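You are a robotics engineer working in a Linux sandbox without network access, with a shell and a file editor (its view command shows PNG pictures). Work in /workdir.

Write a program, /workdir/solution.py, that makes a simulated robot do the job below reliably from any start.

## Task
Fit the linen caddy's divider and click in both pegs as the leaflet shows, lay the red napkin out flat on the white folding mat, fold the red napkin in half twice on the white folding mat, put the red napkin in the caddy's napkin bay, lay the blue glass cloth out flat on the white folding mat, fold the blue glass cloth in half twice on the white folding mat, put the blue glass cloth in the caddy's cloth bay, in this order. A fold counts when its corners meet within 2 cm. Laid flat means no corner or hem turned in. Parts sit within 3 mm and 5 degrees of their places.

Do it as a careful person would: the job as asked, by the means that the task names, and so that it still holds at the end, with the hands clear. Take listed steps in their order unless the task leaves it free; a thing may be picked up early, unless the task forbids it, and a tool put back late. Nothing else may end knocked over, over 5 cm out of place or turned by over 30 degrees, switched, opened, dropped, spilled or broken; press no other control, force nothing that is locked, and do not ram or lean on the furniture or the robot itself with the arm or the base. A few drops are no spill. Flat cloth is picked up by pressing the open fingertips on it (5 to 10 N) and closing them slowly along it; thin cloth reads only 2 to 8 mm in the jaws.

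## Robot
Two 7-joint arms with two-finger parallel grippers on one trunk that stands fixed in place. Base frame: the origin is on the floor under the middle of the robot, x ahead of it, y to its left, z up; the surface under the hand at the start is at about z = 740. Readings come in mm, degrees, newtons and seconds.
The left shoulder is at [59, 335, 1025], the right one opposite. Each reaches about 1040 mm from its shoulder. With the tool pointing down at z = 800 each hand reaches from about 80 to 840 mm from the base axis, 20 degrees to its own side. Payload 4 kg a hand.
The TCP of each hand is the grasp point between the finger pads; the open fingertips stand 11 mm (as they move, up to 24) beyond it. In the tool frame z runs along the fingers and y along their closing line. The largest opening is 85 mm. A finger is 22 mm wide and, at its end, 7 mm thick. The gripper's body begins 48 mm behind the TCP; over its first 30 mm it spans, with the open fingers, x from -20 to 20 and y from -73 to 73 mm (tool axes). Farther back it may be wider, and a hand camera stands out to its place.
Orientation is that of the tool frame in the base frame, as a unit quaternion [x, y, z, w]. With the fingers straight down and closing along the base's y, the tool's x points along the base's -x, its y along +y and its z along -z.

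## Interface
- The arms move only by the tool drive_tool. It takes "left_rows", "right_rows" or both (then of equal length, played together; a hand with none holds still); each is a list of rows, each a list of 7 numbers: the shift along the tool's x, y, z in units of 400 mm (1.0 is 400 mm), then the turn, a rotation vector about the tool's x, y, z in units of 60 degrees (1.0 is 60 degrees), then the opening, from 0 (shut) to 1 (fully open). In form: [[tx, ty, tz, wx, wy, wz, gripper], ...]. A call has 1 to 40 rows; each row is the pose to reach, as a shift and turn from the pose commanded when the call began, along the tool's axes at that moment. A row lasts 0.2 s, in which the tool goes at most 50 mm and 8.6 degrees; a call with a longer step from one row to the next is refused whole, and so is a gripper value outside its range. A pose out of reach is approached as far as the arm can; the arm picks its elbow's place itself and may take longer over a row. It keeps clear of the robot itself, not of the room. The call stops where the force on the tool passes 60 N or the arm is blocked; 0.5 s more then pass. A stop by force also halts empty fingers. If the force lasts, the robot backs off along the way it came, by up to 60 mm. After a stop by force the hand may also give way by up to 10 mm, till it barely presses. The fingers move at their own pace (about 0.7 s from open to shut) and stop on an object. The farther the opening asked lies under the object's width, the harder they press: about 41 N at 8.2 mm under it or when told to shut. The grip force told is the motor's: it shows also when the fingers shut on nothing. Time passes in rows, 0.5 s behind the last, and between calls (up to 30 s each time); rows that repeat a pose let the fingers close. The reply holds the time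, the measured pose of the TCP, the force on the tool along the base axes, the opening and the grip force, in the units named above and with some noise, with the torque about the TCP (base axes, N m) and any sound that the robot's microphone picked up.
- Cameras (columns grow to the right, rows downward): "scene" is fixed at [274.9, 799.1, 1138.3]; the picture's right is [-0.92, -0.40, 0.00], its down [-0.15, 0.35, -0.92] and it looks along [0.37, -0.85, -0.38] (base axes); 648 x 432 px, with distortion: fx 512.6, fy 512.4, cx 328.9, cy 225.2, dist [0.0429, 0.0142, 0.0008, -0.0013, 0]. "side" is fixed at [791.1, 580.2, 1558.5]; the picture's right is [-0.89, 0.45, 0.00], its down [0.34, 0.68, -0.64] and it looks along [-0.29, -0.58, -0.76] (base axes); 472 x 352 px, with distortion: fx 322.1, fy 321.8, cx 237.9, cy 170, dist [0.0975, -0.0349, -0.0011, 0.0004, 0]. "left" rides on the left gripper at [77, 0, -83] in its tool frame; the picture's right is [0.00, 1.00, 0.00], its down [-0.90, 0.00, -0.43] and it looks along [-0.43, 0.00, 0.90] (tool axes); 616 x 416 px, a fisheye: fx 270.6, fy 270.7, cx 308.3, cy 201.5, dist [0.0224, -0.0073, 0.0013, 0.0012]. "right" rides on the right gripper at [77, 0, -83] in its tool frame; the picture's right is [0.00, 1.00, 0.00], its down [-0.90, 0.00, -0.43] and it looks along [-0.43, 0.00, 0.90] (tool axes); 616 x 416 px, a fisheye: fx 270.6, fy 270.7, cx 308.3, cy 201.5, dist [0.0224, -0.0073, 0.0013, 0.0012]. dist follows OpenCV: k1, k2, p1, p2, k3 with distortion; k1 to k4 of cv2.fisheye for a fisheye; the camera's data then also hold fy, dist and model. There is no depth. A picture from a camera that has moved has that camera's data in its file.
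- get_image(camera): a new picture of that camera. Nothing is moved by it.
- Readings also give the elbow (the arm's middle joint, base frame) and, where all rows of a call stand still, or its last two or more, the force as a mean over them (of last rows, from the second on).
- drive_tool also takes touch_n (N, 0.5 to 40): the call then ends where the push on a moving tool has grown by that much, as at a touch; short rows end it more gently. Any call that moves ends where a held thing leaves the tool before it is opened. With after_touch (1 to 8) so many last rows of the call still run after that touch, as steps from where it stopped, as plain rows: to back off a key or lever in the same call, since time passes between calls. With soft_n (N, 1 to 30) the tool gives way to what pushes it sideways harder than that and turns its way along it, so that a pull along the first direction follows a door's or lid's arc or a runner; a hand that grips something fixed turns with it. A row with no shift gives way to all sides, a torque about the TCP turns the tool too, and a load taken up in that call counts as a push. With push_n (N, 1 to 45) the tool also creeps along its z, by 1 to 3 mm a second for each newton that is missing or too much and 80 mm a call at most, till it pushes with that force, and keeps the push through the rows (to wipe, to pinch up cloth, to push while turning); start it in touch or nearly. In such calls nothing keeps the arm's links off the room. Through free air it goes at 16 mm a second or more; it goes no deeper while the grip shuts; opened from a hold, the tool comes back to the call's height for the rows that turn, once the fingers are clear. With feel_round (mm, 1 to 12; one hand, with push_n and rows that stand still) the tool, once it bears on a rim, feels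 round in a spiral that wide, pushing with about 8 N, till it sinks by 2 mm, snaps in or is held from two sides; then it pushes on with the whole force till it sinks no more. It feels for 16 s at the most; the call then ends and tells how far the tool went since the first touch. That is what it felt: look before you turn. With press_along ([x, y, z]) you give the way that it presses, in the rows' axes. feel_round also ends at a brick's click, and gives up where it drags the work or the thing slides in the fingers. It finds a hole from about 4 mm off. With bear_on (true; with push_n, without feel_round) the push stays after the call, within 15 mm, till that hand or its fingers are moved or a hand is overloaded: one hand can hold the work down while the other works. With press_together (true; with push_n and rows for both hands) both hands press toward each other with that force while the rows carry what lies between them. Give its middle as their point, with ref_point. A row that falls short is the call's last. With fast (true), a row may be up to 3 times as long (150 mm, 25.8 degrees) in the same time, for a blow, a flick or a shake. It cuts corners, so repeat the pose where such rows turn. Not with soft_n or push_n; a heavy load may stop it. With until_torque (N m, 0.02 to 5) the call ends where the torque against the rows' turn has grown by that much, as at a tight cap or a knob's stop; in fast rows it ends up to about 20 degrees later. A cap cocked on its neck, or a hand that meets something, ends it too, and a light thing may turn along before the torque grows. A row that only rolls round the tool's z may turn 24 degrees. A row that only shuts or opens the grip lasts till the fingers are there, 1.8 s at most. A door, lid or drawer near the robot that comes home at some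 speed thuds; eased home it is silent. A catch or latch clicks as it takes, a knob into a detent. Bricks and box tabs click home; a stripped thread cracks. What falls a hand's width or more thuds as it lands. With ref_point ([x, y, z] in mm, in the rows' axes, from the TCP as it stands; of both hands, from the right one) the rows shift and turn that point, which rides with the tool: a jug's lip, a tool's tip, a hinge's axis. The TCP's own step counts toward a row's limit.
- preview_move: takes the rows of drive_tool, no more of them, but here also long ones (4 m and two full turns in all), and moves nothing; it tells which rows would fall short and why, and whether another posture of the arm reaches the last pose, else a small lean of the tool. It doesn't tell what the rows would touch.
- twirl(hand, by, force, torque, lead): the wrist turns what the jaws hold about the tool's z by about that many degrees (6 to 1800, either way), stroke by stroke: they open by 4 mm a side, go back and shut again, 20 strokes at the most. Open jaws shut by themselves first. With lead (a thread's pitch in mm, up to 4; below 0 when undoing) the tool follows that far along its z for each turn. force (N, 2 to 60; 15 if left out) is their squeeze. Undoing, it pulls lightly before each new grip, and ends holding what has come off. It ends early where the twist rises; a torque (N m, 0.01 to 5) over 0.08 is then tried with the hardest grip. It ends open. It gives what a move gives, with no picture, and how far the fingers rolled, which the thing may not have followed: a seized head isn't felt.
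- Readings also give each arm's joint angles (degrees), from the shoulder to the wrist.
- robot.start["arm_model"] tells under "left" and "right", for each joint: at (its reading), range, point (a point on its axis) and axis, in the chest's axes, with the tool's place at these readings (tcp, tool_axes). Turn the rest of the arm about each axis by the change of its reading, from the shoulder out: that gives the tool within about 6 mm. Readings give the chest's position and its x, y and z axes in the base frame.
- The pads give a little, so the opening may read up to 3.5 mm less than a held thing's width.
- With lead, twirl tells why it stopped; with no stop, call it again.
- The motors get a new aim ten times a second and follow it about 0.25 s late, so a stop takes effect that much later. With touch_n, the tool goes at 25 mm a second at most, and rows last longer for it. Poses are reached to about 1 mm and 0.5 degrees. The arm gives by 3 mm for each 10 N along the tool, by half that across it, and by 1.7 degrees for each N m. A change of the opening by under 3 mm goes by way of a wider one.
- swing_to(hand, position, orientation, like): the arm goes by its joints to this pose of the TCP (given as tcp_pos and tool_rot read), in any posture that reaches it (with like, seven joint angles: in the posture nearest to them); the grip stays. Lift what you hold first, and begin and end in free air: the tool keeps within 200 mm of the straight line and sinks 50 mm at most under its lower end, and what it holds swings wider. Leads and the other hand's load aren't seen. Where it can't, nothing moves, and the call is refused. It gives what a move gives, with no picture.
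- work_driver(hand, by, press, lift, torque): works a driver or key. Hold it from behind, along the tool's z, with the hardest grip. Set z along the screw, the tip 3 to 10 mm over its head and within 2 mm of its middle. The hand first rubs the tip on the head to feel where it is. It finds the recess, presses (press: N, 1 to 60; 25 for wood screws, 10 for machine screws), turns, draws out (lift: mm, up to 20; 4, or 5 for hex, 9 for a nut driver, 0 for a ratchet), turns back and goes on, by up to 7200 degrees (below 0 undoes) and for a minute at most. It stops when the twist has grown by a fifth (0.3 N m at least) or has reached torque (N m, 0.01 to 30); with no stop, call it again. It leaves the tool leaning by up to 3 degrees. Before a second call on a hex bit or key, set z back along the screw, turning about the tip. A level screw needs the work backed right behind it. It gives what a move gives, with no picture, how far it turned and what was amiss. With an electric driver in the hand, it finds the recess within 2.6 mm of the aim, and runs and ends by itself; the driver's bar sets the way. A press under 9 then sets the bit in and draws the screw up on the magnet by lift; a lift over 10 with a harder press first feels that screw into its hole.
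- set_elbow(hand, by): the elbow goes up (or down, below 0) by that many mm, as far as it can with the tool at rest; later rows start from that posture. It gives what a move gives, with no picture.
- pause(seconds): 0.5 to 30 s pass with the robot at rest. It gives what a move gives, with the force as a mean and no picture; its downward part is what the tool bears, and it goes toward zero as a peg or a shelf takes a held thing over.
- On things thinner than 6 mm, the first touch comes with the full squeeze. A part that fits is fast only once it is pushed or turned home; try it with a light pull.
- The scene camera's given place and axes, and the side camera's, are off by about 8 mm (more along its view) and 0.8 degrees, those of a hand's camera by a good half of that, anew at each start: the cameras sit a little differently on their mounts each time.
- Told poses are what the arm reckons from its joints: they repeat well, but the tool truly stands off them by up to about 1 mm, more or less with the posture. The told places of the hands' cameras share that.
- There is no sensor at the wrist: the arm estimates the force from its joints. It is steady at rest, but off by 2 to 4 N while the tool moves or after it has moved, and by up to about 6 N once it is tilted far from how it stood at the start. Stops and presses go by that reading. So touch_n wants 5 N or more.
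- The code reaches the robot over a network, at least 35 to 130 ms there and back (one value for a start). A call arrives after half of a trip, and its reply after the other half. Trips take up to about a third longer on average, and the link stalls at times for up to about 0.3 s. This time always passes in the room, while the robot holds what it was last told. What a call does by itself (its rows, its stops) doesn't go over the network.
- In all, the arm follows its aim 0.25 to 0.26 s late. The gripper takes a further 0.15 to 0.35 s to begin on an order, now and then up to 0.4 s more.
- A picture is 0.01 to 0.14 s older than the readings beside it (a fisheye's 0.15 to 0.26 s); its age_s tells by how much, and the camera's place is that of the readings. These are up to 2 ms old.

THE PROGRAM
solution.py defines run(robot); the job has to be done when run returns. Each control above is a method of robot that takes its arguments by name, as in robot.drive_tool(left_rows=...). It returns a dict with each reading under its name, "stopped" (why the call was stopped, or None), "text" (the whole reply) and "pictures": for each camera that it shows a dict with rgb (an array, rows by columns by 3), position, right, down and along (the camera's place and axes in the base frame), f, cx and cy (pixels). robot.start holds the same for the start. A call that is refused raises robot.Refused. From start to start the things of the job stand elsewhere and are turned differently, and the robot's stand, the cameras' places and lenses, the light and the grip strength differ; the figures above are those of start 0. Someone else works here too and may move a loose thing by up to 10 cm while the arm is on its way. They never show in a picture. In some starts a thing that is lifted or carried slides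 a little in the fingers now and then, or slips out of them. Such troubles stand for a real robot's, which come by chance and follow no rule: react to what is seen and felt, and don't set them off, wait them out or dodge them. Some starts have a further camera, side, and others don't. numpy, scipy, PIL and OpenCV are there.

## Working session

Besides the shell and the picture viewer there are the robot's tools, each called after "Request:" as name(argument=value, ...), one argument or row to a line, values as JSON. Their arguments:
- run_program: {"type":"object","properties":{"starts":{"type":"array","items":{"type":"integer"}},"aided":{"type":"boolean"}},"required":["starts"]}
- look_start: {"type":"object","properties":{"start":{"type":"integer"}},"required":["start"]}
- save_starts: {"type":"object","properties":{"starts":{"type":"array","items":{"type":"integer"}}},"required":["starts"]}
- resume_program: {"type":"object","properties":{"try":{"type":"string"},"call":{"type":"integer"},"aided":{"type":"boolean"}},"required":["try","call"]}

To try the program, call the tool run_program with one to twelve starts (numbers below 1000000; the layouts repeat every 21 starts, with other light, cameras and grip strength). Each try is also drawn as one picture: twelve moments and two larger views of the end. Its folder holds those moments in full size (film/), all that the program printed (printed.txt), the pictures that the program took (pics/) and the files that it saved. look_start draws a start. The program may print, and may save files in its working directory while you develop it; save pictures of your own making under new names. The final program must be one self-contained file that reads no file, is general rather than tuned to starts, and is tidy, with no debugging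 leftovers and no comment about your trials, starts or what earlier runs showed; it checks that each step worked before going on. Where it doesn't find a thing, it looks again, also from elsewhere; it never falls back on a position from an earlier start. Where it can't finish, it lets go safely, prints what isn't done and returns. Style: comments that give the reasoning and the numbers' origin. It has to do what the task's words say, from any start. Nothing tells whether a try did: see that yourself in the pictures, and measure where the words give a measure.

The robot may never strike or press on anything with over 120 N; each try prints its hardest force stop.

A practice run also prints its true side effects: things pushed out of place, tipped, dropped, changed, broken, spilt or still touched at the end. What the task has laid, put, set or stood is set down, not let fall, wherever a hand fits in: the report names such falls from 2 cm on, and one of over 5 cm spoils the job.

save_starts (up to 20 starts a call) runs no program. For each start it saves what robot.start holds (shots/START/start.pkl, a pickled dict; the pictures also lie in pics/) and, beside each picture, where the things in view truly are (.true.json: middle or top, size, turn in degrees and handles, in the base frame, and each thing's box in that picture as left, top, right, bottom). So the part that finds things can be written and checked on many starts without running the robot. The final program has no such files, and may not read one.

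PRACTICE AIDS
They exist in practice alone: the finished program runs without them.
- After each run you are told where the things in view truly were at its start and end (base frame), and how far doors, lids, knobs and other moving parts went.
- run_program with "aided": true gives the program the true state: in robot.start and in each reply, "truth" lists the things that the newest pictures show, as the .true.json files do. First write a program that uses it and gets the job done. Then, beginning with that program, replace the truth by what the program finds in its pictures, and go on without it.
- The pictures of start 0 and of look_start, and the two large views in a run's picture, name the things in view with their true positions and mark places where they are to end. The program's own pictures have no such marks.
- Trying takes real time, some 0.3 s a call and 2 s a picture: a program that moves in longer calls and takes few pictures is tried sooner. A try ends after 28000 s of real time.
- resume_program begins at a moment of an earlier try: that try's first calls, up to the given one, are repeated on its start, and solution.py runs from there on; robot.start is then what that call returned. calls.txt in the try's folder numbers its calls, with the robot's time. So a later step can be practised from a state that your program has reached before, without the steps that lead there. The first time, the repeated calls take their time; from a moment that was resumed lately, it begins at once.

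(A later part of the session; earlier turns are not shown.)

Request:
run_program(
  starts=[254,276,300,323,349,375,398,401,423,447,470,496],
  aided=true,
)

```text
start 254: the program ran to its end; ended at 356 s after 157 calls; force stops 0; side effects: none; picture: runs/035_start254/film.png
truly, at the start (base frame, mm): caddy divider middle [738.0, -37.0, 779.0], turned -89.0 degrees; red marker peg middle [790.0, 111.0, 754.0], turned -141.0 degrees; blue marker peg middle [710.0, 89.0, 754.0], turned 102.0 degrees; red napkin middle [448.0, -328.0, 759.0], its own corners [[470.0, -340.0, 741.0], [373.0, -248.0, 741.0], [367.0, -292.0, 741.0], [442.0, -376.0, 741.0]], 25% lying open; white folding mat top [498.0, -35.0, 742.0], turned 90.0 degrees; caddy's napkin bay top [439.0, 253.0, 744.0], turned 90.0 degrees; blue glass cloth middle [591.0, -462.0, 762.0], its own corners [[521.0, -461.0, 743.0], [561.0, -524.0, 741.0], [643.0, -514.0, 741.0], [577.0, -440.0, 741.0]], 23% lying open; caddy's cloth bay top [635.0, 253.0, 744.0], turned 90.0 degrees; linen caddy middle [537.0, 266.0, 760.0], turned 0.0 degrees; parts holder middle [721.0, -37.0, 754.0], turned -89.0 degrees
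truly, at the end (base frame, mm): caddy divider middle [738.0, -37.0, 779.0], turned -89.0 degrees; red marker peg middle [790.0, 111.0, 754.0], turned -141.0 degrees; blue marker peg middle [710.0, 89.0, 754.0], turned 102.0 degrees; red napkin middle [502.0, -35.0, 744.0], its own corners [[351.0, 101.0, 755.0], [363.0, -180.0, 753.0], [644.0, -173.0, 753.0], [625.0, 102.0, 748.0]], 95% lying open; white folding mat top [498.0, -35.0, 742.0], turned 90.0 degrees; caddy's napkin bay top [440.0, 255.0, 744.0], turned 91.0 degrees; blue glass cloth middle [591.0, -462.0, 762.0], its own corners [[521.0, -461.0, 743.0], [561.0, -524.0, 741.0], [643.0, -514.0, 741.0], [577.0, -440.0, 741.0]], 23% lying open; caddy's cloth bay top [636.0, 258.0, 744.0], turned 91.0 degrees; descaler carton middle [439.0, 540.0, 749.0], turned -4.0 degrees; test strip case middle [564.0, 545.0, 748.0], turned 5.0 degrees; brown mailer right inner wall middle [462.0, 652.0, 741.0], turned to 0.0 degrees (shut 90.0, open 0.0); brown mailer right wall top middle [462.0, 689.0, 741.0], turned to 0.0 degrees (shut 90.0, open 0.0); brown mailer right outer wall middle [462.0, 727.0, 741.0], turned to -0.0 degrees (shut 90.0, open 0.0); brown mailer right back ear middle [549.0, 741.0, 741.0], turned to 0.0 degrees (shut 90.0, open 0.0); brown mailer right front ear middle [375.0, 741.0, 741.0], turned to -0.0 degrees (shut 90.0, open 0.0); linen caddy middle [538.0, 269.0, 760.0], turned 1.0 degrees
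truly, parts that move: brown mailer right inner wall turns from 90 (shut) to 0 (open) degrees: 0 at the start, 0 to 0 on the way, 0 at the end; brown mailer right wall top turns from 90 (shut) to 0 (open) degrees: 0 at the start, 0 to 0 on the way, 0 at the end; brown mailer right outer wall turns from 90 (shut) to 0 (open) degrees: -0 at the start, -0 to -0 on the way, -0 at the end; brown mailer right back ear turns from 90 (shut) to 0 (open) degrees: 0 at the start, 0 to 0 on the way, 0 at the end; brown mailer right front ear turns from 90 (shut) to 0 (open) degrees: -0 at the start, -0 to -0 on the way, -0 at the end

start 276: the program ran to its end; ended at 349 s after 166 calls; force stops 0; side effects: none; picture: runs/035_start276/film.png
truly, at the start (base frame, mm): caddy divider middle [685.0, -76.0, 779.0], turned -94.0 degrees; red marker peg middle [747.0, -62.0, 754.0], turned 161.0 degrees; blue marker peg middle [669.0, 115.0, 754.0], turned 66.0 degrees; red napkin middle [398.0, -328.0, 759.0], its own corners [[420.0, -340.0, 741.0], [323.0, -248.0, 741.0], [317.0, -292.0, 741.0], [392.0, -376.0, 741.0]], 25% lying open; white folding mat top [448.0, -35.0, 742.0], turned 90.0 degrees; caddy's napkin bay top [389.0, 253.0, 744.0], turned 90.0 degrees; blue glass cloth middle [541.0, -462.0, 762.0], its own corners [[471.0, -461.0, 743.0], [511.0, -524.0, 741.0], [593.0, -514.0, 741.0], [527.0, -440.0, 741.0]], 23% lying open; caddy's cloth bay top [585.0, 253.0, 744.0], turned 90.0 degrees; linen caddy middle [487.0, 266.0, 760.0], turned 0.0 degrees; parts holder middle [668.0, -74.0, 754.0], turned -94.0 degrees
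truly, at the end (base frame, mm): caddy divider middle [685.0, -76.0, 779.0], turned -94.0 degrees; red marker peg middle [747.0, -62.0, 754.0], turned 161.0 degrees; blue marker peg middle [669.0, 115.0, 754.0], turned 66.0 degrees; red napkin middle [399.0, -328.0, 759.0], its own corners [[420.0, -340.0, 741.0], [323.0, -248.0, 741.0], [317.0, -292.0, 741.0], [392.0, -376.0, 741.0]], 26% lying open; white folding mat top [448.0, -35.0, 742.0], turned 90.0 degrees; caddy's napkin bay top [389.0, 253.0, 744.0], turned 90.0 degrees; blue glass cloth middle [459.0, -52.0, 746.0], its own corners [[606.0, 96.0, 758.0], [591.0, -158.0, 752.0], [342.0, -189.0, 743.0], [337.0, 58.0, 751.0]], 89% lying open; caddy's cloth bay top [585.0, 253.0, 744.0], turned 90.0 degrees; test strip case middle [514.0, 545.0, 748.0], turned 5.0 degrees; descaler carton middle [389.0, 540.0, 749.0], turned -4.0 degrees; brown mailer right inner wall middle [412.0, 652.0, 741.0], turned to 0.0 degrees (shut 90.0, open 0.0); brown mailer right wall top middle [412.0, 689.0, 741.0], turned to 0.0 degrees (shut 90.0, open 0.0); brown mailer right outer wall middle [412.0, 727.0, 741.0], turned to -0.0 degrees (shut 90.0, open 0.0); brown mailer right back ear middle [499.0, 741.0, 741.0], turned to 0.0 degrees (shut 90.0, open 0.0); brown mailer right lid wing middle [587.0, 748.0, 741.0], turned to 0.0 degrees (shut 90.0, open 0.0); brown mailer right front ear middle [325.0, 741.0, 741.0], turned to -0.0 degrees (shut 90.0, open 0.0)
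truly, parts that move: brown mailer right inner wall turns from 90 (shut) to 0 (open) degrees: 0 at the start, 0 to 0 on the way, 0 at the end; brown mailer right wall top turns from 90 (shut) to 0 (open) degrees: 0 at the start, 0 to 0 on the way, 0 at the end; brown mailer right outer wall turns from 90 (shut) to 0 (open) degrees: -0 at the start, -0 to -0 on the way, -0 at the end; brown mailer right back ear turns from 90 (shut) to 0 (open) degrees: 0 at the start, 0 to 0 on the way, 0 at the end; brown mailer right lid wing turns from 90 (shut) to 0 (open) degrees: 0 at the start, 0 to 0 on the way, 0 at the end; brown mailer right front ear turns from 90 (shut) to 0 (open) degrees: -0 at the start, -0 to -0 on the way, -0 at the end

start 300: the program ran to its end; ended at 363 s after 161 calls; force stops 0; side effects: none; picture: runs/035_start300/film.png
truly, at the start (base frame, mm): caddy divider middle [720.0, -19.0, 779.0], turned -89.0 degrees; red marker peg middle [789.0, 11.0, 754.0], turned 161.0 degrees; blue marker peg middle [796.0, -65.0, 754.0], turned -132.0 degrees; red napkin middle [448.0, -328.0, 759.0], its own corners [[470.0, -340.0, 741.0], [372.0, -248.0, 741.0], [367.0, -292.0, 741.0], [442.0, -377.0, 741.0]], 25% lying open; white folding mat top [497.0, -35.0, 742.0], turned 90.0 degrees; caddy's napkin bay top [439.0, 253.0, 744.0], turned 90.0 degrees; blue glass cloth middle [591.0, -462.0, 762.0], its own corners [[521.0, -461.0, 743.0], [560.0, -524.0, 741.0], [642.0, -514.0, 741.0], [577.0, -440.0, 741.0]], 23% lying open; caddy's cloth bay top [635.0, 253.0, 744.0], turned 90.0 degrees; linen caddy middle [537.0, 265.0, 760.0], turned 0.0 degrees; parts holder middle [703.0, -19.0, 754.0], turned -89.0 degrees
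truly, at the end (base frame, mm): caddy divider middle [728.0, -5.0, 779.0], turned -90.0 degrees; red marker peg middle [789.0, 11.0, 754.0], turned 161.0 degrees; blue marker peg middle [796.0, -65.0, 754.0], turned -132.0 degrees; red napkin middle [456.0, -42.0, 745.0], its own corners [[609.0, -182.0, 754.0], [582.0, 85.0, 759.0], [349.0, 103.0, 744.0], [371.0, -142.0, 749.0]], 84% lying open; white folding mat top [497.0, -35.0, 742.0], turned 90.0 degrees; caddy's napkin bay top [438.0, 256.0, 744.0], turned 89.0 degrees; blue glass cloth middle [591.0, -462.0, 762.0], its own corners [[521.0, -461.0, 743.0], [560.0, -524.0, 741.0], [642.0, -514.0, 741.0], [577.0, -440.0, 741.0]], 23% lying open; caddy's cloth bay top [634.0, 253.0, 744.0], turned 89.0 degrees; linen caddy middle [536.0, 267.0, 760.0], turned -1.0 degrees; parts holder middle [711.0, -5.0, 754.0], turned -90.0 degrees; descaler carton middle [439.0, 540.0, 749.0], turned -4.0 degrees
truly, parts that move: brown mailer right inner wall turns from 90 (shut) to 0 (open) degrees: 0 at the start, 0 to 0 on the way, 0 at the end; brown mailer right wall top turns from 90 (shut) to 0 (open) degrees: 0 at the start, 0 to 0 on the way, 0 at the end; brown mailer right outer wall turns from 90 (shut) to 0 (open) degrees: -0 at the start, -0 to -0 on the way, -0 at the end; brown mailer right back ear turns from 90 (shut) to 0 (open) degrees: 0 at the start, 0 to 0 on the way, 0 at the end; brown mailer right front ear turns from 90 (shut) to 0 (open) degrees: -0 at the start, -0 to -0 on the way, -0 at the end

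start 323: the program ran to its end; ended at 344 s after 156 calls; force stops 0; side effects: none; picture: runs/035_start323/film.png
truly, at the start (base frame, mm): caddy divider middle [718.0, -96.0, 779.0], turned -89.0 degrees; red marker peg middle [721.0, -231.0, 754.0], turned 170.0 degrees; blue marker peg middle [798.0, -93.0, 754.0], turned -102.0 degrees; red napkin middle [448.0, -378.0, 759.0], its own corners [[470.0, -390.0, 741.0], [373.0, -298.0, 741.0], [367.0, -342.0, 741.0], [442.0, -426.0, 741.0]], 25% lying open; white folding mat top [498.0, -85.0, 742.0], turned 90.0 degrees; caddy's napkin bay top [439.0, 203.0, 744.0], turned 90.0 degrees; blue glass cloth middle [591.0, -512.0, 762.0], its own corners [[521.0, -511.0, 743.0], [561.0, -574.0, 741.0], [643.0, -564.0, 741.0], [577.0, -490.0, 741.0]], 23% lying open; caddy's cloth bay top [635.0, 203.0, 744.0], turned 90.0 degrees; linen caddy middle [537.0, 216.0, 760.0], turned 0.0 degrees; parts holder middle [701.0, -97.0, 754.0], turned -89.0 degrees
truly, at the end (base frame, mm): caddy divider middle [718.0, -96.0, 779.0], turned -89.0 degrees; red marker peg middle [721.0, -231.0, 754.0], turned 170.0 degrees; blue marker peg middle [798.0, -93.0, 754.0], turned -102.0 degrees; red napkin middle [447.0, -378.0, 758.0], its own corners [[470.0, -390.0, 741.0], [360.0, -330.0, 741.0], [362.0, -344.0, 741.0], [442.0, -426.0, 741.0]], 26% lying open; white folding mat top [498.0, -85.0, 742.0], turned 90.0 degrees; caddy's napkin bay top [440.0, 206.0, 744.0], turned 90.0 degrees; blue glass cloth middle [583.0, -133.0, 746.0], its own corners [[551.0, 2.0, 743.0], [522.0, 33.0, 743.0], [459.0, -238.0, 743.0], [632.0, -266.0, 745.0]], 66% lying open; caddy's cloth bay top [636.0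, 207.0, 744.0], turned 90.0 degrees; descaler carton middle [439.0, 490.0, 749.0], turned -4.0 degrees; brown mailer right inner wall middle [462.0, 602.0, 741.0], turned to 0.0 degrees (shut 90.0, open 0.0); test strip case middle [564.0, 495.0, 748.0], turned 5.0 degrees; brown mailer right wall top middle [462.0, 639.0, 741.0], turned to 0.0 degrees (shut 90.0, open 0.0); brown mailer right outer wall middle [462.0, 677.0, 741.0], turned to -0.0 degrees (shut 90.0, open 0.0); brown mailer right back ear middle [549.0, 691.0, 741.0], turned to 0.0 degrees (shut 90.0, open 0.0); brown mailer right front ear middle [375.0, 691.0, 741.0], turned to -0.0 degrees (shut 90.0, open 0.0); brown mailer right lid wing middle [637.0, 698.0, 741.0], turned to 0.0 degrees (shut 90.0, open 0.0)
truly, parts that move: brown mailer right inner wall turns from 90 (shut) to 0 (open) degrees: 0 at the start, 0 to 0 on the way, 0 at the end; brown mailer right wall top turns from 90 (shut) to 0 (open) degrees: 0 at the start, 0 to 0 on the way, 0 at the end; brown mailer right outer wall turns from 90 (shut) to 0 (open) degrees: -0 at the start, -0 to -0 on the way, -0 at the end; brown mailer right back ear turns from 90 (shut) to 0 (open) degrees: 0 at the start, 0 to 0 on the way, 0 at the end; brown mailer right front ear turns from 90 (shut) to 0 (open) degrees: -0 at the start, -0 to -0 on the way, -0 at the end; brown mailer right lid wing turns from 90 (shut) to 0 (open) degrees: 0 at the start, 0 to 0 on the way, 0 at the end

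start 349: the program ran to its end; ended at 336 s after 164 calls; force stops 0; side effects: none; picture: runs/035_start349/film.png
truly, at the start (base frame, mm): caddy divider middle [687.0, -114.0, 779.0], turned -94.0 degrees; red marker peg middle [701.0, -278.0, 754.0], turned -161.0 degrees; blue marker peg middle [740.0, -220.0, 754.0], turned 172.0 degrees; red napkin middle [398.0, -428.0, 759.0], its own corners [[420.0, -440.0, 741.0], [322.0, -348.0, 741.0], [317.0, -392.0, 741.0], [392.0, -477.0, 741.0]], 25% lying open; white folding mat top [447.0, -135.0, 742.0], turned 90.0 degrees; caddy's napkin bay top [389.0, 153.0, 744.0], turned 90.0 degrees; blue glass cloth middle [541.0, -562.0, 762.0], its own corners [[471.0, -561.0, 743.0], [510.0, -624.0, 741.0], [592.0, -614.0, 741.0], [527.0, -540.0, 741.0]], 23% lying open; caddy's cloth bay top [585.0, 153.0, 744.0], turned 90.0 degrees; test strip case middle [514.0, 445.0, 748.0], turned 5.0 degrees; descaler carton middle [389.0, 440.0, 749.0], turned -4.0 degrees; brown mailer right inner wall middle [412.0, 552.0, 741.0], turned to 0.0 degrees (shut 90.0, open 0.0); brown mailer right wall top middle [412.0, 589.0, 741.0], turned to 0.0 degrees (shut 90.0, open 0.0); brown mailer right back ear middle [499.0, 641.0, 741.0], turned to 0.0 degrees (shut 90.0, open 0.0); brown mailer right outer wall middle [412.0, 627.0, 741.0], turned to -0.0 degrees (shut 90.0, open 0.0); brown mailer right lid wing middle [587.0, 647.0, 741.0], turned to 0.0 degrees (shut 90.0, open 0.0); brown mailer right front ear middle [325.0, 641.0, 741.0], turned to -0.0 degrees (shut 90.0, open 0.0)
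truly, at the end (base frame, mm): caddy divider middle [687.0, -114.0, 779.0], turned -94.0 degrees; red marker peg middle [701.0, -278.0, 754.0], turned -161.0 degrees; blue marker peg middle [740.0, -220.0, 754.0], turned 172.0 degrees; red napkin middle [494.0, -100.0, 745.0], its own corners [[380.0, 52.0, 774.0], [351.0, -187.0, 742.0], [607.0, -270.0, 753.0], [553.0, 3.0, 743.0]], 83% lying open; white folding mat top [447.0, -135.0, 742.0], turned 90.0 degrees; caddy's napkin bay top [390.0, 153.0, 744.0], turned 90.0 degrees; blue glass cloth middle [541.0, -562.0, 762.0], its own corners [[471.0, -561.0, 743.0], [510.0, -624.0, 741.0], [592.0, -614.0, 741.0], [527.0, -540.0, 741.0]], 23% lying open; caddy's cloth bay top [586.0, 154.0, 744.0], turned 90.0 degrees; brown mailer right inner wall middle [412.0, 552.0, 741.0], turned to 0.0 degrees (shut 90.0, open 0.0); test strip case middle [514.0, 445.0, 748.0], turned 5.0 degrees; brown mailer right wall top middle [412.0, 589.0, 741.0], turned to 0.0 degrees (shut 90.0, open 0.0); descaler carton middle [389.0, 440.0, 749.0], turned -4.0 degrees; brown mailer right outer wall middle [412.0, 627.0, 741.0], turned to -0.0 degrees (shut 90.0, open 0.0); brown mailer right back ear middle [499.0, 641.0, 741.0], turned to 0.0 degrees (shut 90.0, open 0.0); brown mailer right lid wing middle [587.0, 647.0, 741.0], turned to 0.0 degrees (shut 90.0, open 0.0); brown mailer right front ear middle [325.0, 641.0, 741.0], turned to -0.0 degrees (shut 90.0, open 0.0)
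truly, parts that move: brown mailer right inner wall turns from 90 (shut) to 0 (open) degrees: 0 at the start, 0 to 0 on the way, 0 at the end; brown mailer right wall top turns from 90 (shut) to 0 (open) degrees: 0 at the start, 0 to 0 on the way, 0 at the end; brown mailer right back ear turns from 90 (shut) to 0 (open) degrees: 0 at the start, 0 to 0 on the way, 0 at the end; brown mailer right outer wall turns from 90 (shut) to 0 (open) degrees: -0 at the start, -0 to -0 on the way, -0 at the end; brown mailer right lid wing turns from 90 (shut) to 0 (open) degrees: 0 at the start, 0 to 0 on the way, 0 at the end; brown mailer right front ear turns from 90 (shut) to 0 (open) degrees: -0 at the start, -0 to -0 on the way, -0 at the end

start 375: the program ran to its end; ended at 259 s after 109 calls; force stops 0; side effects: none; picture: runs/035_start375/film.png
truly, at the start (base frame, mm): caddy divider middle [725.0, -35.0, 779.0], turned -90.0 degrees; red marker peg middle [755.0, -163.0, 754.0], turned 36.0 degrees; blue marker peg middle [746.0, 119.0, 754.0], turned -7.0 degrees; red napkin middle [448.0, -328.0, 759.0], its own corners [[470.0, -340.0, 741.0], [373.0, -248.0, 741.0], [367.0, -292.0, 741.0], [442.0, -376.0, 741.0]], 25% lying open; white folding mat top [498.0, -35.0, 742.0], turned 90.0 degrees; caddy's napkin bay top [439.0, 253.0, 744.0], turned 90.0 degrees; blue glass cloth middle [591.0, -462.0, 762.0], its own corners [[521.0, -461.0, 743.0], [561.0, -524.0, 741.0], [643.0, -514.0, 741.0], [577.0, -440.0, 741.0]], 23% lying open; caddy's cloth bay top [635.0, 253.0, 744.0], turned 90.0 degrees; linen caddy middle [537.0, 266.0, 760.0], turned 0.0 degrees
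truly, at the end (base frame, mm): caddy divider middle [725.0, -35.0, 779.0], turned -90.0 degrees; red marker peg middle [755.0, -163.0, 754.0], turned 36.0 degrees; blue marker peg middle [750.0, 134.0, 750.0], turned 33.0 degrees; red napkin middle [461.0, -307.0, 753.0], its own corners [[484.0, -321.0, 741.0], [382.0, -240.0, 741.0], [351.0, -299.0, 741.0], [450.0, -363.0, 741.0]], 29% lying open; white folding mat top [498.0, -35.0, 742.0], turned 90.0 degrees; caddy's napkin bay top [440.0, 254.0, 744.0], turned 90.0 degrees; blue glass cloth middle [666.0, 221.0, 766.0], its own corners [[714.0, 96.0, 793.0], [585.0, 272.0, 754.0], [598.0, 291.0, 767.0], [599.0, 298.0, 773.0]], 29% lying open; caddy's cloth bay top [636.0, 255.0, 744.0], turned 90.0 degrees; linen caddy middle [538.0, 267.0, 760.0], turned 0.0 degrees; leaflet middle [919.0, 144.0, 873.0], turned -87.0 degrees; test strip case middle [564.0, 545.0, 748.0], turned 5.0 degrees; descaler carton middle [439.0, 540.0, 749.0], turned -4.0 degrees; parts holder middle [708.0, -35.0, 754.0], turned -90.0 degrees
truly, parts that move: brown mailer right inner wall turns from 90 (shut) to 0 (open) degrees: 0 at the start, 0 to 0 on the way, 0 at the end; brown mailer right wall top turns from 90 (shut) to 0 (open) degrees: 0 at the start, 0 to 0 on the way, 0 at the end; brown mailer right outer wall turns from 90 (shut) to 0 (open) degrees: -0 at the start, -0 to -0 on the way, -0 at the end; brown mailer right back ear turns from 90 (shut) to 0 (open) degrees: 0 at the start, 0 to 0 on the way, 0 at the end; brown mailer right front ear turns from 90 (shut) to 0 (open) degrees: -0 at the start, -0 to -0 on the way, -0 at the end

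start 398: the program ran to its end; ended at 337 s after 143 calls; force stops 0; side effects: none; picture: runs/035_start398/film.png
truly, at the start (base frame, mm): caddy divider middle [718.0, -83.0, 779.0], turned -90.0 degrees; red marker peg middle [772.0, -58.0, 754.0], turned -129.0 degrees; blue marker peg middle [729.0, -262.0, 754.0], turned -54.0 degrees; red napkin middle [448.0, -428.0, 759.0], its own corners [[470.0, -440.0, 741.0], [373.0, -348.0, 741.0], [367.0, -392.0, 741.0], [442.0, -476.0, 741.0]], 25% lying open; white folding mat top [498.0, -135.0, 742.0], turned 90.0 degrees; caddy's napkin bay top [439.0, 153.0, 744.0], turned 90.0 degrees; blue glass cloth middle [591.0, -562.0, 762.0], its own corners [[521.0, -561.0, 743.0], [561.0, -624.0, 741.0], [643.0, -614.0, 741.0], [577.0, -540.0, 741.0]], 23% lying open; caddy's cloth bay top [635.0, 153.0, 744.0], turned 90.0 degrees; linen caddy middle [537.0, 166.0, 760.0], turned 0.0 degrees
truly, at the end (base frame, mm): caddy divider middle [718.0, -83.0, 779.0], turned -90.0 degrees; red marker peg middle [772.0, -58.0, 754.0], turned -129.0 degrees; blue marker peg middle [729.0, -262.0, 754.0], turned -54.0 degrees; red napkin middle [447.0, -87.0, 745.0], its own corners [[325.0, -249.0, 743.0], [297.0, 34.0, 740.0], [582.0, 57.0, 741.0], [586.0, -227.0, 743.0]], 90% lying open; white folding mat top [498.0, -135.0, 742.0], turned 90.0 degrees; caddy's napkin bay top [440.0, 155.0, 744.0], turned 91.0 degrees; blue glass cloth middle [591.0, -562.0, 762.0], its own corners [[521.0, -561.0, 743.0], [561.0, -624.0, 741.0], [643.0, -614.0, 741.0], [577.0, -540.0, 741.0]], 23% lying open; caddy's cloth bay top [636.0, 157.0, 744.0], turned 91.0 degrees; brown mailer right inner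 wall middle [462.0, 552.0, 741.0], turned to 0.0 degrees (shut 90.0, open 0.0); brown mailer right wall top middle [462.0, 589.0, 741.0], turned to 0.0 degrees (shut 90.0, open 0.0); descaler carton middle [439.0, 440.0, 749.0], turned -4.0 degrees; brown mailer right outer wall middle [462.0, 627.0, 741.0], turned to -0.0 degrees (shut 90.0, open 0.0); test strip case middle [564.0, 445.0, 748.0], turned 5.0 degrees; brown mailer right back ear middle [549.0, 641.0, 741.0], turned to 0.0 degrees (shut 90.0, open 0.0); brown mailer right front ear middle [375.0, 641.0, 741.0], turned to -0.0 degrees (shut 90.0, open 0.0); brown mailer right lid wing middle [637.0, 648.0, 741.0], turned to 0.0 degrees (shut 90.0, open 0.0)
truly, parts that move: brown mailer right inner wall turns from 90 (shut) to 0 (open) degrees: 0 at the start, 0 to 0 on the way, 0 at the end; brown mailer right wall top turns from 90 (shut) to 0 (open) degrees: 0 at the start, 0 to 0 on the way, 0 at the end; brown mailer right outer wall turns from 90 (shut) to 0 (open) degrees: -0 at the start, -0 to -0 on the way, -0 at the end; brown mailer right back ear turns from 90 (shut) to 0 (open) degrees: 0 at the start, 0 to 0 on the way, 0 at the end; brown mailer right front ear turns from 90 (shut) to 0 (open) degrees: -0 at the start, -0 to -0 on the way, -0 at the end; brown mailer right lid wing turns from 90 (shut) to 0 (open) degrees: 0 at the start, 0 to 0 on the way, 0 at the end

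start 401: the program ran to its end; ended at 265 s after 110 calls; force stops 0; side effects: none; picture: runs/035_start401/film.png
truly, at the start (base frame, mm): caddy divider middle [738.0, -37.0, 779.0], turned -89.0 degrees; red marker peg middle [790.0, 111.0, 754.0], turned -141.0 degrees; blue marker peg middle [710.0, 89.0, 754.0], turned 102.0 degrees; red napkin middle [448.0, -328.0, 759.0], its own corners [[470.0, -340.0, 741.0], [373.0, -248.0, 741.0], [367.0, -292.0, 741.0], [442.0, -376.0, 741.0]], 25% lying open; white folding mat top [498.0, -35.0, 742.0], turned 90.0 degrees; caddy's napkin bay top [439.0, 253.0, 744.0], turned 90.0 degrees; blue glass cloth middle [591.0, -462.0, 762.0], its own corners [[521.0, -461.0, 743.0], [561.0, -524.0, 741.0], [643.0, -514.0, 741.0], [577.0, -440.0, 741.0]], 23% lying open; caddy's cloth bay top [635.0, 253.0, 744.0], turned 90.0 degrees; linen caddy middle [537.0, 266.0, 760.0], turned 0.0 degrees; parts holder middle [721.0, -37.0, 754.0], turned -89.0 degrees
truly, at the end (base frame, mm): caddy divider middle [738.0, -37.0, 779.0], turned -89.0 degrees; red marker peg middle [790.0, 111.0, 754.0], turned -141.0 degrees; blue marker peg middle [710.0, 89.0, 754.0], turned 102.0 degrees; red napkin middle [448.0, -328.0, 759.0], its own corners [[470.0, -340.0, 741.0], [371.0, -249.0, 741.0], [367.0, -292.0, 741.0], [442.0, -376.0, 741.0]], 26% lying open; white folding mat top [498.0, -35.0, 742.0], turned 90.0 degrees; caddy's napkin bay top [439.0, 253.0, 744.0], turned 90.0 degrees; blue glass cloth middle [645.0, 199.0, 768.0], its own corners [[713.0, 283.0, 758.0], [632.0, 120.0, 753.0], [702.0, 288.0, 745.0], [707.0, 282.0, 755.0]], 21% lying open; caddy's cloth bay top [635.0,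 253.0, 744.0], turned 90.0 degrees; linen caddy middle [537.0, 266.0, 760.0], turned 0.0 degrees; test strip case middle [564.0, 545.0, 748.0], turned 5.0 degrees; descaler carton middle [439.0, 540.0, 749.0], turned -4.0 degrees; parts holder middle [721.0, -37.0, 754.0], turned -89.0 degrees
truly, parts that move: brown mailer right inner wall turns from 90 (shut) to 0 (open) degrees: 0 at the start, 0 to 0 on the way, 0 at the end; brown mailer right wall top turns from 90 (shut) to 0 (open) degrees: 0 at the start, 0 to 0 on the way, 0 at the end; brown mailer right outer wall turns from 90 (shut) to 0 (open) degrees: -0 at the start, -0 to -0 on the way, -0 at the end; brown mailer right back ear turns from 90 (shut) to 0 (open) degrees: 0 at the start, 0 to 0 on the way, 0 at the end; brown mailer right front ear turns from 90 (shut) to 0 (open) degrees: -0 at the start, -0 to -0 on the way, -0 at the end

start 423: the program ran to its end; ended at 363 s after 172 calls; force stops 0; side effects: none; picture: runs/035_start423/film.png
truly, at the start (base frame, mm): caddy divider middle [685.0, -76.0, 779.0], turned -94.0 degrees; red marker peg middle [747.0, -62.0, 754.0], turned 161.0 degrees; blue marker peg middle [669.0, 115.0, 754.0], turned 66.0 degrees; red napkin middle [398.0, -328.0, 759.0], its own corners [[420.0, -340.0, 741.0], [323.0, -248.0, 741.0], [317.0, -292.0, 741.0], [392.0, -376.0, 741.0]], 25% lying open; white folding mat top [448.0, -35.0, 742.0], turned 90.0 degrees; caddy's napkin bay top [389.0, 253.0, 744.0], turned 90.0 degrees; blue glass cloth middle [541.0, -462.0, 762.0], its own corners [[471.0, -461.0, 743.0], [511.0, -524.0, 741.0], [593.0, -514.0, 741.0], [527.0, -440.0, 741.0]], 23% lying open; caddy's cloth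 bay top [585.0, 253.0, 744.0], turned 90.0 degrees; linen caddy middle [487.0, 266.0, 760.0], turned 0.0 degrees; parts holder middle [668.0, -74.0, 754.0], turned -94.0 degrees
truly, at the end (base frame, mm): caddy divider middle [685.0, -76.0, 779.0], turned -94.0 degrees; red marker peg middle [747.0, -62.0, 754.0], turned 161.0 degrees; blue marker peg middle [669.0, 115.0, 754.0], turned 66.0 degrees; red napkin middle [401.0, -85.0, 744.0], its own corners [[266.0, -246.0, 741.0], [540.0, -206.0, 750.0], [535.0, 69.0, 743.0], [261.0, 25.0, 752.0]], 95% lying open; white folding mat top [448.0, -35.0, 742.0], turned 90.0 degrees; caddy's napkin bay top [390.0, 263.0, 744.0], turned 92.0 degrees; blue glass cloth middle [541.0, -462.0, 762.0], its own corners [[471.0, -461.0, 743.0], [511.0, -524.0, 741.0], [593.0, -514.0, 741.0], [527.0, -440.0, 741.0]], 23% lying open; caddy's cloth bay top [586.0, 271.0, 744.0], turned 92.0 degrees; test strip case middle [514.0, 545.0, 748.0], turned 5.0 degrees; descaler carton middle [389.0, 540.0, 749.0], turned -4.0 degrees; brown mailer right inner wall middle [412.0, 652.0, 741.0], turned to 0.0 degrees (shut 90.0, open 0.0); brown mailer right wall top middle [412.0, 689.0, 741.0], turned to 0.0 degrees (shut 90.0, open 0.0); brown mailer right outer wall middle [412.0, 727.0, 741.0], turned to -0.0 degrees (shut 90.0, open 0.0); brown mailer right back ear middle [499.0, 741.0, 741.0], turned to 0.0 degrees (shut 90.0, open 0.0); linen caddy middle [488.0, 279.0, 760.0], turned 2.0 degrees; brown mailer right lid wing middle [587.0, 748.0, 741.0], turned to 0.0 degrees (shut 90.0, open 0.0)
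truly, parts that move: brown mailer right inner wall turns from 90 (shut) to 0 (open) degrees: 0 at the start, 0 to 0 on the way, 0 at the end; brown mailer right wall top turns from 90 (shut) to 0 (open) degrees: 0 at the start, 0 to 0 on the way, 0 at the end; brown mailer right outer wall turns from 90 (shut) to 0 (open) degrees: -0 at the start, -0 to -0 on the way, -0 at the end; brown mailer right back ear turns from 90 (shut) to 0 (open) degrees: 0 at the start, 0 to 0 on the way, 0 at the end; brown mailer right lid wing turns from 90 (shut) to 0 (open) degrees: 0 at the start, 0 to 0 on the way, 0 at the end; brown mailer right front ear turns from 90 (shut) to 0 (open) degrees: -0 at the start, -0 to -0 on the way, -0 at the end

start 447: the program ran to its end; ended at 334 s after 133 calls; force stops 0; side effects: none; picture: runs/035_start447/film.png
truly, at the start (base frame, mm): caddy divider middle [720.0, -19.0, 779.0], turned -89.0 degrees; red marker peg middle [789.0, 12.0, 754.0], turned 161.0 degrees; blue marker peg middle [796.0, -65.0, 754.0], turned -132.0 degrees; red napkin middle [448.0, -328.0, 759.0], its own corners [[470.0, -340.0, 741.0], [373.0, -248.0, 741.0], [367.0, -292.0, 741.0], [442.0, -376.0, 741.0]], 25% lying open; white folding mat top [498.0, -35.0, 742.0], turned 90.0 degrees; caddy's napkin bay top [439.0, 253.0, 744.0], turned 90.0 degrees; blue glass cloth middle [591.0, -462.0, 762.0], its own corners [[521.0, -461.0, 743.0], [561.0, -524.0, 741.0], [643.0, -514.0, 741.0], [577.0, -440.0, 741.0]], 23% lying open; caddy's cloth bay top [635.0, 253.0, 744.0], turned 90.0 degrees; linen caddy middle [537.0, 266.0, 760.0], turned 0.0 degrees; parts holder middle [703.0, -19.0, 754.0], turned -89.0 degrees
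truly, at the end (base frame, mm): caddy divider middle [721.0, -17.0, 779.0], turned -88.0 degrees; red marker peg middle [789.0, 12.0, 754.0], turned 161.0 degrees; blue marker peg middle [796.0, -65.0, 754.0], turned -132.0 degrees; red napkin middle [449.0, -328.0, 757.0], its own corners [[470.0, -340.0, 741.0], [372.0, -248.0, 741.0], [366.0, -292.0, 741.0], [442.0, -376.0, 741.0]], 26% lying open; white folding mat top [498.0, -35.0, 742.0], turned 90.0 degrees; caddy's napkin bay top [438.0, 255.0, 744.0], turned 89.0 degrees; blue glass cloth middle [451.0, -54.0, 745.0], its own corners [[579.0, 112.0, 750.0], [325.0, 85.0, 744.0], [331.0, -220.0, 741.0], [580.0, -183.0, 743.0]], 90% lying open; caddy's cloth bay top [634.0, 253.0, 744.0], turned 89.0 degrees; descaler carton middle [439.0, 540.0, 749.0], turned -4.0 degrees; test strip case middle [564.0, 545.0, 748.0], turned 5.0 degrees; brown mailer right inner wall middle [462.0, 652.0, 741.0], turned to 0.0 degrees (shut 90.0, open 0.0); brown mailer right wall top middle [462.0, 689.0, 741.0], turned to 0.0 degrees (shut 90.0, open 0.0); brown mailer right outer wall middle [462.0, 727.0, 741.0], turned to -0.0 degrees (shut 90.0, open 0.0); brown mailer right back ear middle [549.0, 741.0, 741.0], turned to 0.0 degrees (shut 90.0, open 0.0); brown mailer right front ear middle [375.0, 741.0, 741.0], turned to -0.0 degrees (shut 90.0, open 0.0); linen caddy middle [536.0, 266.0, 760.0], turned -1.0 degrees
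truly, parts that move: brown mailer right inner wall turns from 90 (shut) to 0 (open) degrees: 0 at the start, 0 to 0 on the way, 0 at the end; brown mailer right wall top turns from 90 (shut) to 0 (open) degrees: 0 at the start, 0 to 0 on the way, 0 at the end; brown mailer right outer wall turns from 90 (shut) to 0 (open) degrees: -0 at the start, -0 to -0 on the way, -0 at the end; brown mailer right back ear turns from 90 (shut) to 0 (open) degrees: 0 at the start, 0 to 0 on the way, 0 at the end; brown mailer right front ear turns from 90 (shut) to 0 (open) degrees: -0 at the start, -0 to -0 on the way, -0 at the end

start 470: the program ran to its end; ended at 349 s after 153 calls; force stops 0; side effects: none; picture: runs/035_start470/film.png
truly, at the start (base frame, mm): caddy divider middle [718.0, -96.0, 779.0], turned -89.0 degrees; red marker peg middle [721.0, -231.0, 754.0], turned 170.0 degrees; blue marker peg middle [798.0, -93.0, 754.0], turned -102.0 degrees; red napkin middle [448.0, -378.0, 759.0], its own corners [[470.0, -390.0, 741.0], [373.0, -298.0, 741.0], [367.0, -342.0, 741.0], [442.0, -426.0, 741.0]], 25% lying open; white folding mat top [498.0, -85.0, 742.0], turned 90.0 degrees; caddy's napkin bay top [439.0, 203.0, 744.0], turned 90.0 degrees; blue glass cloth middle [591.0, -512.0, 762.0], its own corners [[521.0, -511.0, 743.0], [561.0, -574.0, 741.0], [643.0, -564.0, 741.0], [577.0, -490.0, 741.0]], 23% lying open; caddy's cloth bay top [635.0, 203.0, 744.0], turned 90.0 degrees; linen caddy middle [537.0, 216.0, 760.0], turned 0.0 degrees; parts holder middle [701.0, -97.0, 754.0], turned -89.0 degrees; leaflet middle [940.0, 2.0, 873.0], turned -91.0 degrees
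truly, at the end (base frame, mm): caddy divider middle [718.0, -96.0, 779.0], turned -89.0 degrees; red marker peg middle [721.0, -231.0, 754.0], turned 170.0 degrees; blue marker peg middle [798.0, -93.0, 754.0], turned -102.0 degrees; red napkin middle [544.0, -26.0, 746.0], its own corners [[635.0, -193.0, 743.0], [405.0, -155.0, 749.0], [414.0, 88.0, 743.0], [672.0, 66.0, 742.0]], 84% lying open; white folding mat top [498.0, -85.0, 742.0], turned 90.0 degrees; caddy's napkin bay top [428.0, 211.0, 744.0], turned 91.0 degrees; blue glass cloth middle [591.0, -512.0, 762.0], its own corners [[521.0, -511.0, 743.0], [561.0, -574.0, 741.0], [643.0, -564.0, 741.0], [577.0, -490.0, 741.0]], 23% lying open; caddy's cloth bay top [624.0, 214.0, 744.0], turned 91.0 degrees; descaler carton middle [439.0, 490.0, 749.0], turned -4.0 degrees; brown mailer right inner wall middle [462.0, 602.0, 741.0], turned to 0.0 degrees (shut 90.0, open 0.0); test strip case middle [564.0, 495.0, 748.0], turned 5.0 degrees; brown mailer right wall top middle [462.0, 639.0, 741.0], turned to 0.0 degrees (shut 90.0, open 0.0); brown mailer right outer wall middle [462.0, 677.0, 741.0], turned to -0.0 degrees (shut 90.0, open 0.0); brown mailer right back ear middle [549.0, 691.0, 741.0], turned to 0.0 degrees (shut 90.0, open 0.0); brown mailer right front ear middle [375.0, 691.0, 741.0], turned to -0.0 degrees (shut 90.0, open 0.0); brown mailer right lid wing middle [637.0, 698.0, 741.0], turned to 0.0 degrees (shut 90.0, open 0.0)
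truly, parts that move: brown mailer right inner wall turns from 90 (shut) to 0 (open) degrees: 0 at the start, 0 to 0 on the way, 0 at the end; brown mailer right wall top turns from 90 (shut) to 0 (open) degrees: 0 at the start, 0 to 0 on the way, 0 at the end; brown mailer right outer wall turns from 90 (shut) to 0 (open) degrees: -0 at the start, -0 to -0 on the way, -0 at the end; brown mailer right back ear turns from 90 (shut) to 0 (open) degrees: 0 at the start, 0 to 0 on the way, 0 at the end; brown mailer right front ear turns from 90 (shut) to 0 (open) degrees: -0 at the start, -0 to -0 on the way, -0 at the end; brown mailer right lid wing turns from 90 (shut) to 0 (open) degrees: 0 at the start, 0 to 0 on the way, 0 at the end

start 496: the program ran to its end; ended at 299 s after 123 calls; force stops 0; side effects: none; picture: runs/035_start496/film.png
truly, at the start (base frame, mm): caddy divider middle [687.0, -114.0, 779.0], turned -94.0 degrees; red marker peg middle [701.0, -278.0, 754.0], turned -161.0 degrees; blue marker peg middle [740.0, -220.0, 754.0], turned 172.0 degrees; red napkin middle [398.0, -428.0, 759.0], its own corners [[420.0, -440.0, 741.0], [322.0, -348.0, 741.0], [317.0, -392.0, 741.0], [392.0, -477.0, 741.0]], 25% lying open; white folding mat top [447.0, -135.0, 742.0], turned 90.0 degrees; caddy's napkin bay top [389.0, 153.0, 744.0], turned 90.0 degrees; blue glass cloth middle [541.0, -562.0, 762.0], its own corners [[471.0, -561.0, 743.0], [510.0, -624.0, 741.0], [592.0, -614.0, 741.0], [527.0, -540.0, 741.0]], 23% lying open; caddy's cloth bay top [585.0, 153.0, 744.0], turned 90.0 degrees; linen caddy middle [487.0, 165.0, 760.0], turned 0.0 degrees; parts holder middle [670.0, -113.0, 754.0], turned -94.0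 degrees
truly, at the end (base frame, mm): caddy divider middle [687.0, -114.0, 779.0], turned -94.0 degrees; red marker peg middle [701.0, -278.0, 754.0], turned -161.0 degrees; blue marker peg middle [740.0, -220.0, 754.0], turned 172.0 degrees; red napkin middle [398.0, -428.0, 759.0], its own corners [[420.0, -440.0, 741.0], [322.0, -349.0, 741.0], [317.0, -392.0, 741.0], [392.0, -477.0, 741.0]], 26% lying open; white folding mat top [447.0, -135.0, 742.0], turned 90.0 degrees; caddy's napkin bay top [390.0, 154.0, 744.0], turned 90.0 degrees; blue glass cloth middle [571.0, 139.0, 756.0], its own corners [[514.0, 142.0, 745.0], [580.0, 170.0, 745.0], [602.0, 183.0, 770.0], [503.0, 90.0, 746.0]], 24% lying open; caddy's cloth bay top [586.0, 155.0, 744.0], turned 90.0 degrees; linen caddy middle [488.0, 167.0, 760.0], turned 0.0 degrees; test strip case middle [514.0, 445.0, 748.0], turned 5.0 degrees; descaler carton middle [389.0, 440.0, 749.0], turned -4.0 degrees; parts holder middle [670.0, -113.0, 754.0], turned -94.0 degrees
truly, parts that move: brown mailer right inner wall turns from 90 (shut) to 0 (open) degrees: 0 at the start, 0 to 0 on the way, 0 at the end; brown mailer right wall top turns from 90 (shut) to 0 (open) degrees: 0 at the start, 0 to 0 on the way, 0 at the end; brown mailer right outer wall turns from 90 (shut) to 0 (open) degrees: -0 at the start, -0 to -0 on the way, -0 at the end; brown mailer right back ear turns from 90 (shut) to 0 (open) degrees: 0 at the start, 0 to 0 on the way, 0 at the end; brown mailer right lid wing turns from 90 (shut) to 0 (open) degrees: 0 at the start, 0 to 0 on the way, 0 at the end; brown mailer right front ear turns from 90 (shut) to 0 (open) degrees: -0 at the start, -0 to -0 on the way, -0 at the end
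```

```bash
cd /workdir; for d in runs/035_*; do echo "== $d"; grep -h "^red \|^blue \|ONCE t\|TWICE t\|STOWED t\|SETBACK\|Laying\|CHECKPOINT flat\|CHECKPOINT end\|SHORT\|PREVIEW\|travel\|SLIDE" $d/log.txt | cut -c1-210; done
```

```text
== runs/035_start254
red {'short': 2, 'along1': 0, 'along2': [62], 'along3': 0, 'drag_x': -30, 'until': 330}
  PREVIEW left hand would fall short: row 1, 2, 3, 4 (row 1: joint 7 at its end (1 is at the shoulder); short by 153.0 mm and 43.0 degrees; another posture of the arm reaches the last pose)
  PREVIEW left hand would fall short: row 3, 4, 5 (row 3: joint 6, 7 at its end (1 is at the shoulder); short by 156.0 mm and 0.0 degrees; another posture of the arm reaches the last pose)
Laying out the red cloth: the arms would not reach.
SHORT [('left hand out of reach, approached as far as the arm can', 'row 5 (row 5: joint 7 at its end (1 is at the shoulder); short by 12.0 mm and 6.0 degrees)')] {'l': [-13, 50, -109, 115, 86, 102, 175]}
travel: a pose is out of reach
travel: an arm is wound up
SETBACK the red cloth won't lie flat
CHECKPOINT end t 355.9 real 778 cpu 15
== runs/035_start276
blue {'short': 2, 'along1': 0, 'along2': [0], 'along3': 0, 'drag_x': 90, 'until': 330}
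SETBACK the blue cloth won't lie flat
CHECKPOINT end t 349.0 real 707 cpu 15
== runs/035_start300
red {'short': 2, 'along1': 50, 'along2': [40, -1], 'along3': 0, 'drag_x': -30, 'until': 330}
 233:0.0Laying out the red cloth: the cloth slid from the fingers.
SETBACK the red cloth won't lie flat
CHECKPOINT end t 363.2 real 714 cpu 15
== runs/035_start323
blue {'short': 2, 'along1': 50, 'along2': [62], 'along3': 0, 'drag_x': 90, 'until': 330}
Laying out the blue cloth: the fingers missed the cloth.
Laying out the blue cloth: stopped in row 10 (right hand): the held thing left the tool; the commanded pose is now the measured one.
SETBACK the blue cloth won't lie flat
CHECKPOINT end t 343.9 real 735 cpu 15
== runs/035_start349
red {'short': 2, 'along1': 0, 'along2': [0], 'along3': 0, 'drag_x': -30, 'until': 330}
  PREVIEW left hand would fall short: row 3, 4 (row 3: joint 7 at its end (1 is at the shoulder); short by 83.0 mm and 0.0 degrees; another posture of the arm reaches the last pose)
  PREVIEW left hand would fall short: row 1, 2, 3, 5 (row 1: joint 7 at its end (1 is at the shoulder); short by 122.0 mm and 26.0 degrees; another posture of the arm reaches the last pose)
Laying out the red cloth: the arms would not reach.
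SHORT [('left hand out of reach, approached as far as the arm can', 'row 5 (row 5: joint 6, 7 at its end (1 is at the shoulder); short by 4.0 mm and 2.0 degrees)')] {'l': [2, 59, -117, 109, 85, 117, 175]}
travel: a pose is out of reach
SETBACK the red cloth won't lie flat
CHECKPOINT end t 335.8 real 765 cpu 14
== runs/035_start375
blue {'short': 2, 'along1': 0, 'along2': [40, -1], 'along3': 0, 'drag_x': 90, 'until': 330}
CHECKPOINT flat t 152.8 real 277 cpu 10
ONCE t=183 sides [293, 137, 308, 138] ERR [((0, 1), [15, -35, 15]), ((3, 2), [11, 9, 8])] z [1, 16, 12, 4] top 23
CHECKPOINT ONCE t 183.4 real 324 cpu 11
TWICE t=223 sides [156, 161, 142, 153] SPREAD xy 30 3d 31 [[0, 19], [12, -5], [-3, -6], [-10, -9]] z [1, 9, 5, 8] top 24
CHECKPOINT TWICE t 223.3 real 398 cpu 12
STOWED t=259 sides [159, 202, 142, 243] SPREAD xy 232 3d 233 [[90, -143], [-39, 33], [-26, 52], [-25, 59]] z [51, 12, 25, 31] top 58 in bay [ -70. -135.] [121.  67.]
CHECKPOINT STOWED t 259.1 real 476 cpu 13
CHECKPOINT end t 259.1 real 476 cpu 13
== runs/035_start398
red {'short': 2, 'along1': 50, 'along2': [62], 'along3': 35, 'drag_x': -30, 'until': 330}
Laying out the red cloth: the fingers missed the cloth.
travel: an arm is wound up
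SETBACK the red cloth won't lie flat
CHECKPOINT end t 336.9 real 694 cpu 13
== runs/035_start401
blue {'short': 2, 'along1': 50, 'along2': [0], 'along3': 35, 'drag_x': 90, 'until': 330}
 SLIDE [-35.7 -29.6] -4
CHECKPOINT flat t 178.6 real 314 cpu 10
ONCE t=208 sides [134, 312, 128, 304] ERR [((0, 1), [-15, 4, 8]), ((3, 2), [-8, -10, -13])] z [2, 10, 8, 21] top 21
CHECKPOINT ONCE t 208.2 real 365 cpu 11
TWICE t=234 sides [146, 134, 162, 139] SPREAD xy 34 3d 35 [[11, 4], [-2, 6], [-21, -6], [12, -4]] z [2, 7, 12, 7] top 40
CHECKPOINT TWICE t 234.1 real 411 cpu 12
STOWED t=265 sides [230, 88, 243, 122] SPREAD xy 182 3d 182 [[24, 40], [-56, -123], [14, 45], [18, 39]] z [16, 11, 3, 13] top 74 in bay [ -63. -165.] [79. 41.]
CHECKPOINT STOWED t 265.2 real 480 cpu 14
CHECKPOINT end t 265.2 real 480 cpu 14
== runs/035_start423
red {'short': 2, 'along1': 0, 'along2': [40, -1], 'along3': 35, 'drag_x': -30, 'until': 330}
Laying out the red cloth: stopped in row 17 (left hand): the held thing left the tool; the commanded pose is now the measured one.
SETBACK the red cloth won't lie flat
CHECKPOINT end t 362.9 real 759 cpu 14
== runs/035_start447
blue {'short': 2, 'along1': 0, 'along2': [62], 'along3': 35, 'drag_x': 90, 'until': 330}
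 251:0.0 259:1.4 268:0.7 279:2.2Laying out the blue cloth: stopped in row 1 (right hand): the held thing left the tool; the commanded pose is now the measured one.
Laying out the blue cloth: stopped in row 3 (left hand): the held thing left the tool; the commanded pose is now the measured one.
SETBACK the blue cloth won't lie flat
CHECKPOINT end t 334.4 real 692 cpu 14
== runs/035_start470
red {'short': 2, 'along1': 50, 'along2': [0], 'along3': 35, 'drag_x': -30, 'until': 330}
Laying out the red cloth: stopped in row 3 (left hand): the held thing left the tool; the commanded pose is now the measured one.
SETBACK the red cloth won't lie flat
CHECKPOINT end t 348.4 real 723 cpu 15
== runs/035_start496
blue {'short': 2, 'along1': 50, 'along2': [40, -1], 'along3': 35, 'drag_x': 90, 'until': 330}
CHECKPOINT flat t 197.8 real 380 cpu 11
ONCE t=227 sides [307, 138, 303, 128] ERR [((0, 1), [-25, 18, 2]), ((3, 2), [1, -6, 19])] z [1, 3, 20, 1] top 20
CHECKPOINT ONCE t 227.2 real 436 cpu 12
TWICE t=269 sides [170, 154, 87, 204] SPREAD xy 98 3d 99 [[-28, -49], [-30, -10], [38, 25], [20, 35]] z [12, 26, 4, 1] top 39
CHECKPOINT TWICE t 269.4 real 540 cpu 13
STOWED t=299 sides [160, 202, 186, 166] SPREAD xy 136 3d 138 [[-36, -4], [30, 24], [52, 37], [-47, -56]] z [3, 3, 28, 4] top 50 in bay [ -84. -109.] [73. 76.]
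CHECKPOINT STOWED t 299.2 real 618 cpu 15
CHECKPOINT end t 299.2 real 618 cpu 15
```

```bash
cd /workdir; cat dev/rows.py; python3 dev/rows.py 0.42 035_start254 035_start276 035_start300 035_start323 035_start349 035_start398
```

```text
"""rows.py scale RUN... : one row of (whole) look sketches per run -> view/a.png"""
import sys,glob,cv2,numpy as np,re
sc=float(sys.argv[1]); rows=[]
for r in sys.argv[2:]:
    log=open('/workdir/runs/%s/log.txt'%r).read()
    ok=[int(m.group(1)) for m in re.finditer(r'LOOK (\d+) \w+ area.*whole True',log)]
    ims=[cv2.resize(cv2.imread('/workdir/runs/%s/look%02d.jpg'%(r,k))[20:500,20:500],None,fx=sc,fy=sc,interpolation=cv2.INTER_AREA) for k in ok]
    for im,k in zip(ims,ok): cv2.putText(im,'%s:%d'%(r.split('start')[1],k),(2,im.shape[0]-4),0,0.5,(0,0,0),2)
    rows.append(ims)
n=min(max(map(len,rows)),int(1900/(480*sc))); out=[]
for ims in rows:
    for a in range(0,len(ims),n):
        part=ims[a:a+n]; out.append(np.hstack(part+[np.zeros_like(ims[0])]*(n-len(part))))
cv2.imwrite('/workdir/view/a.png',np.vstack(out))
```

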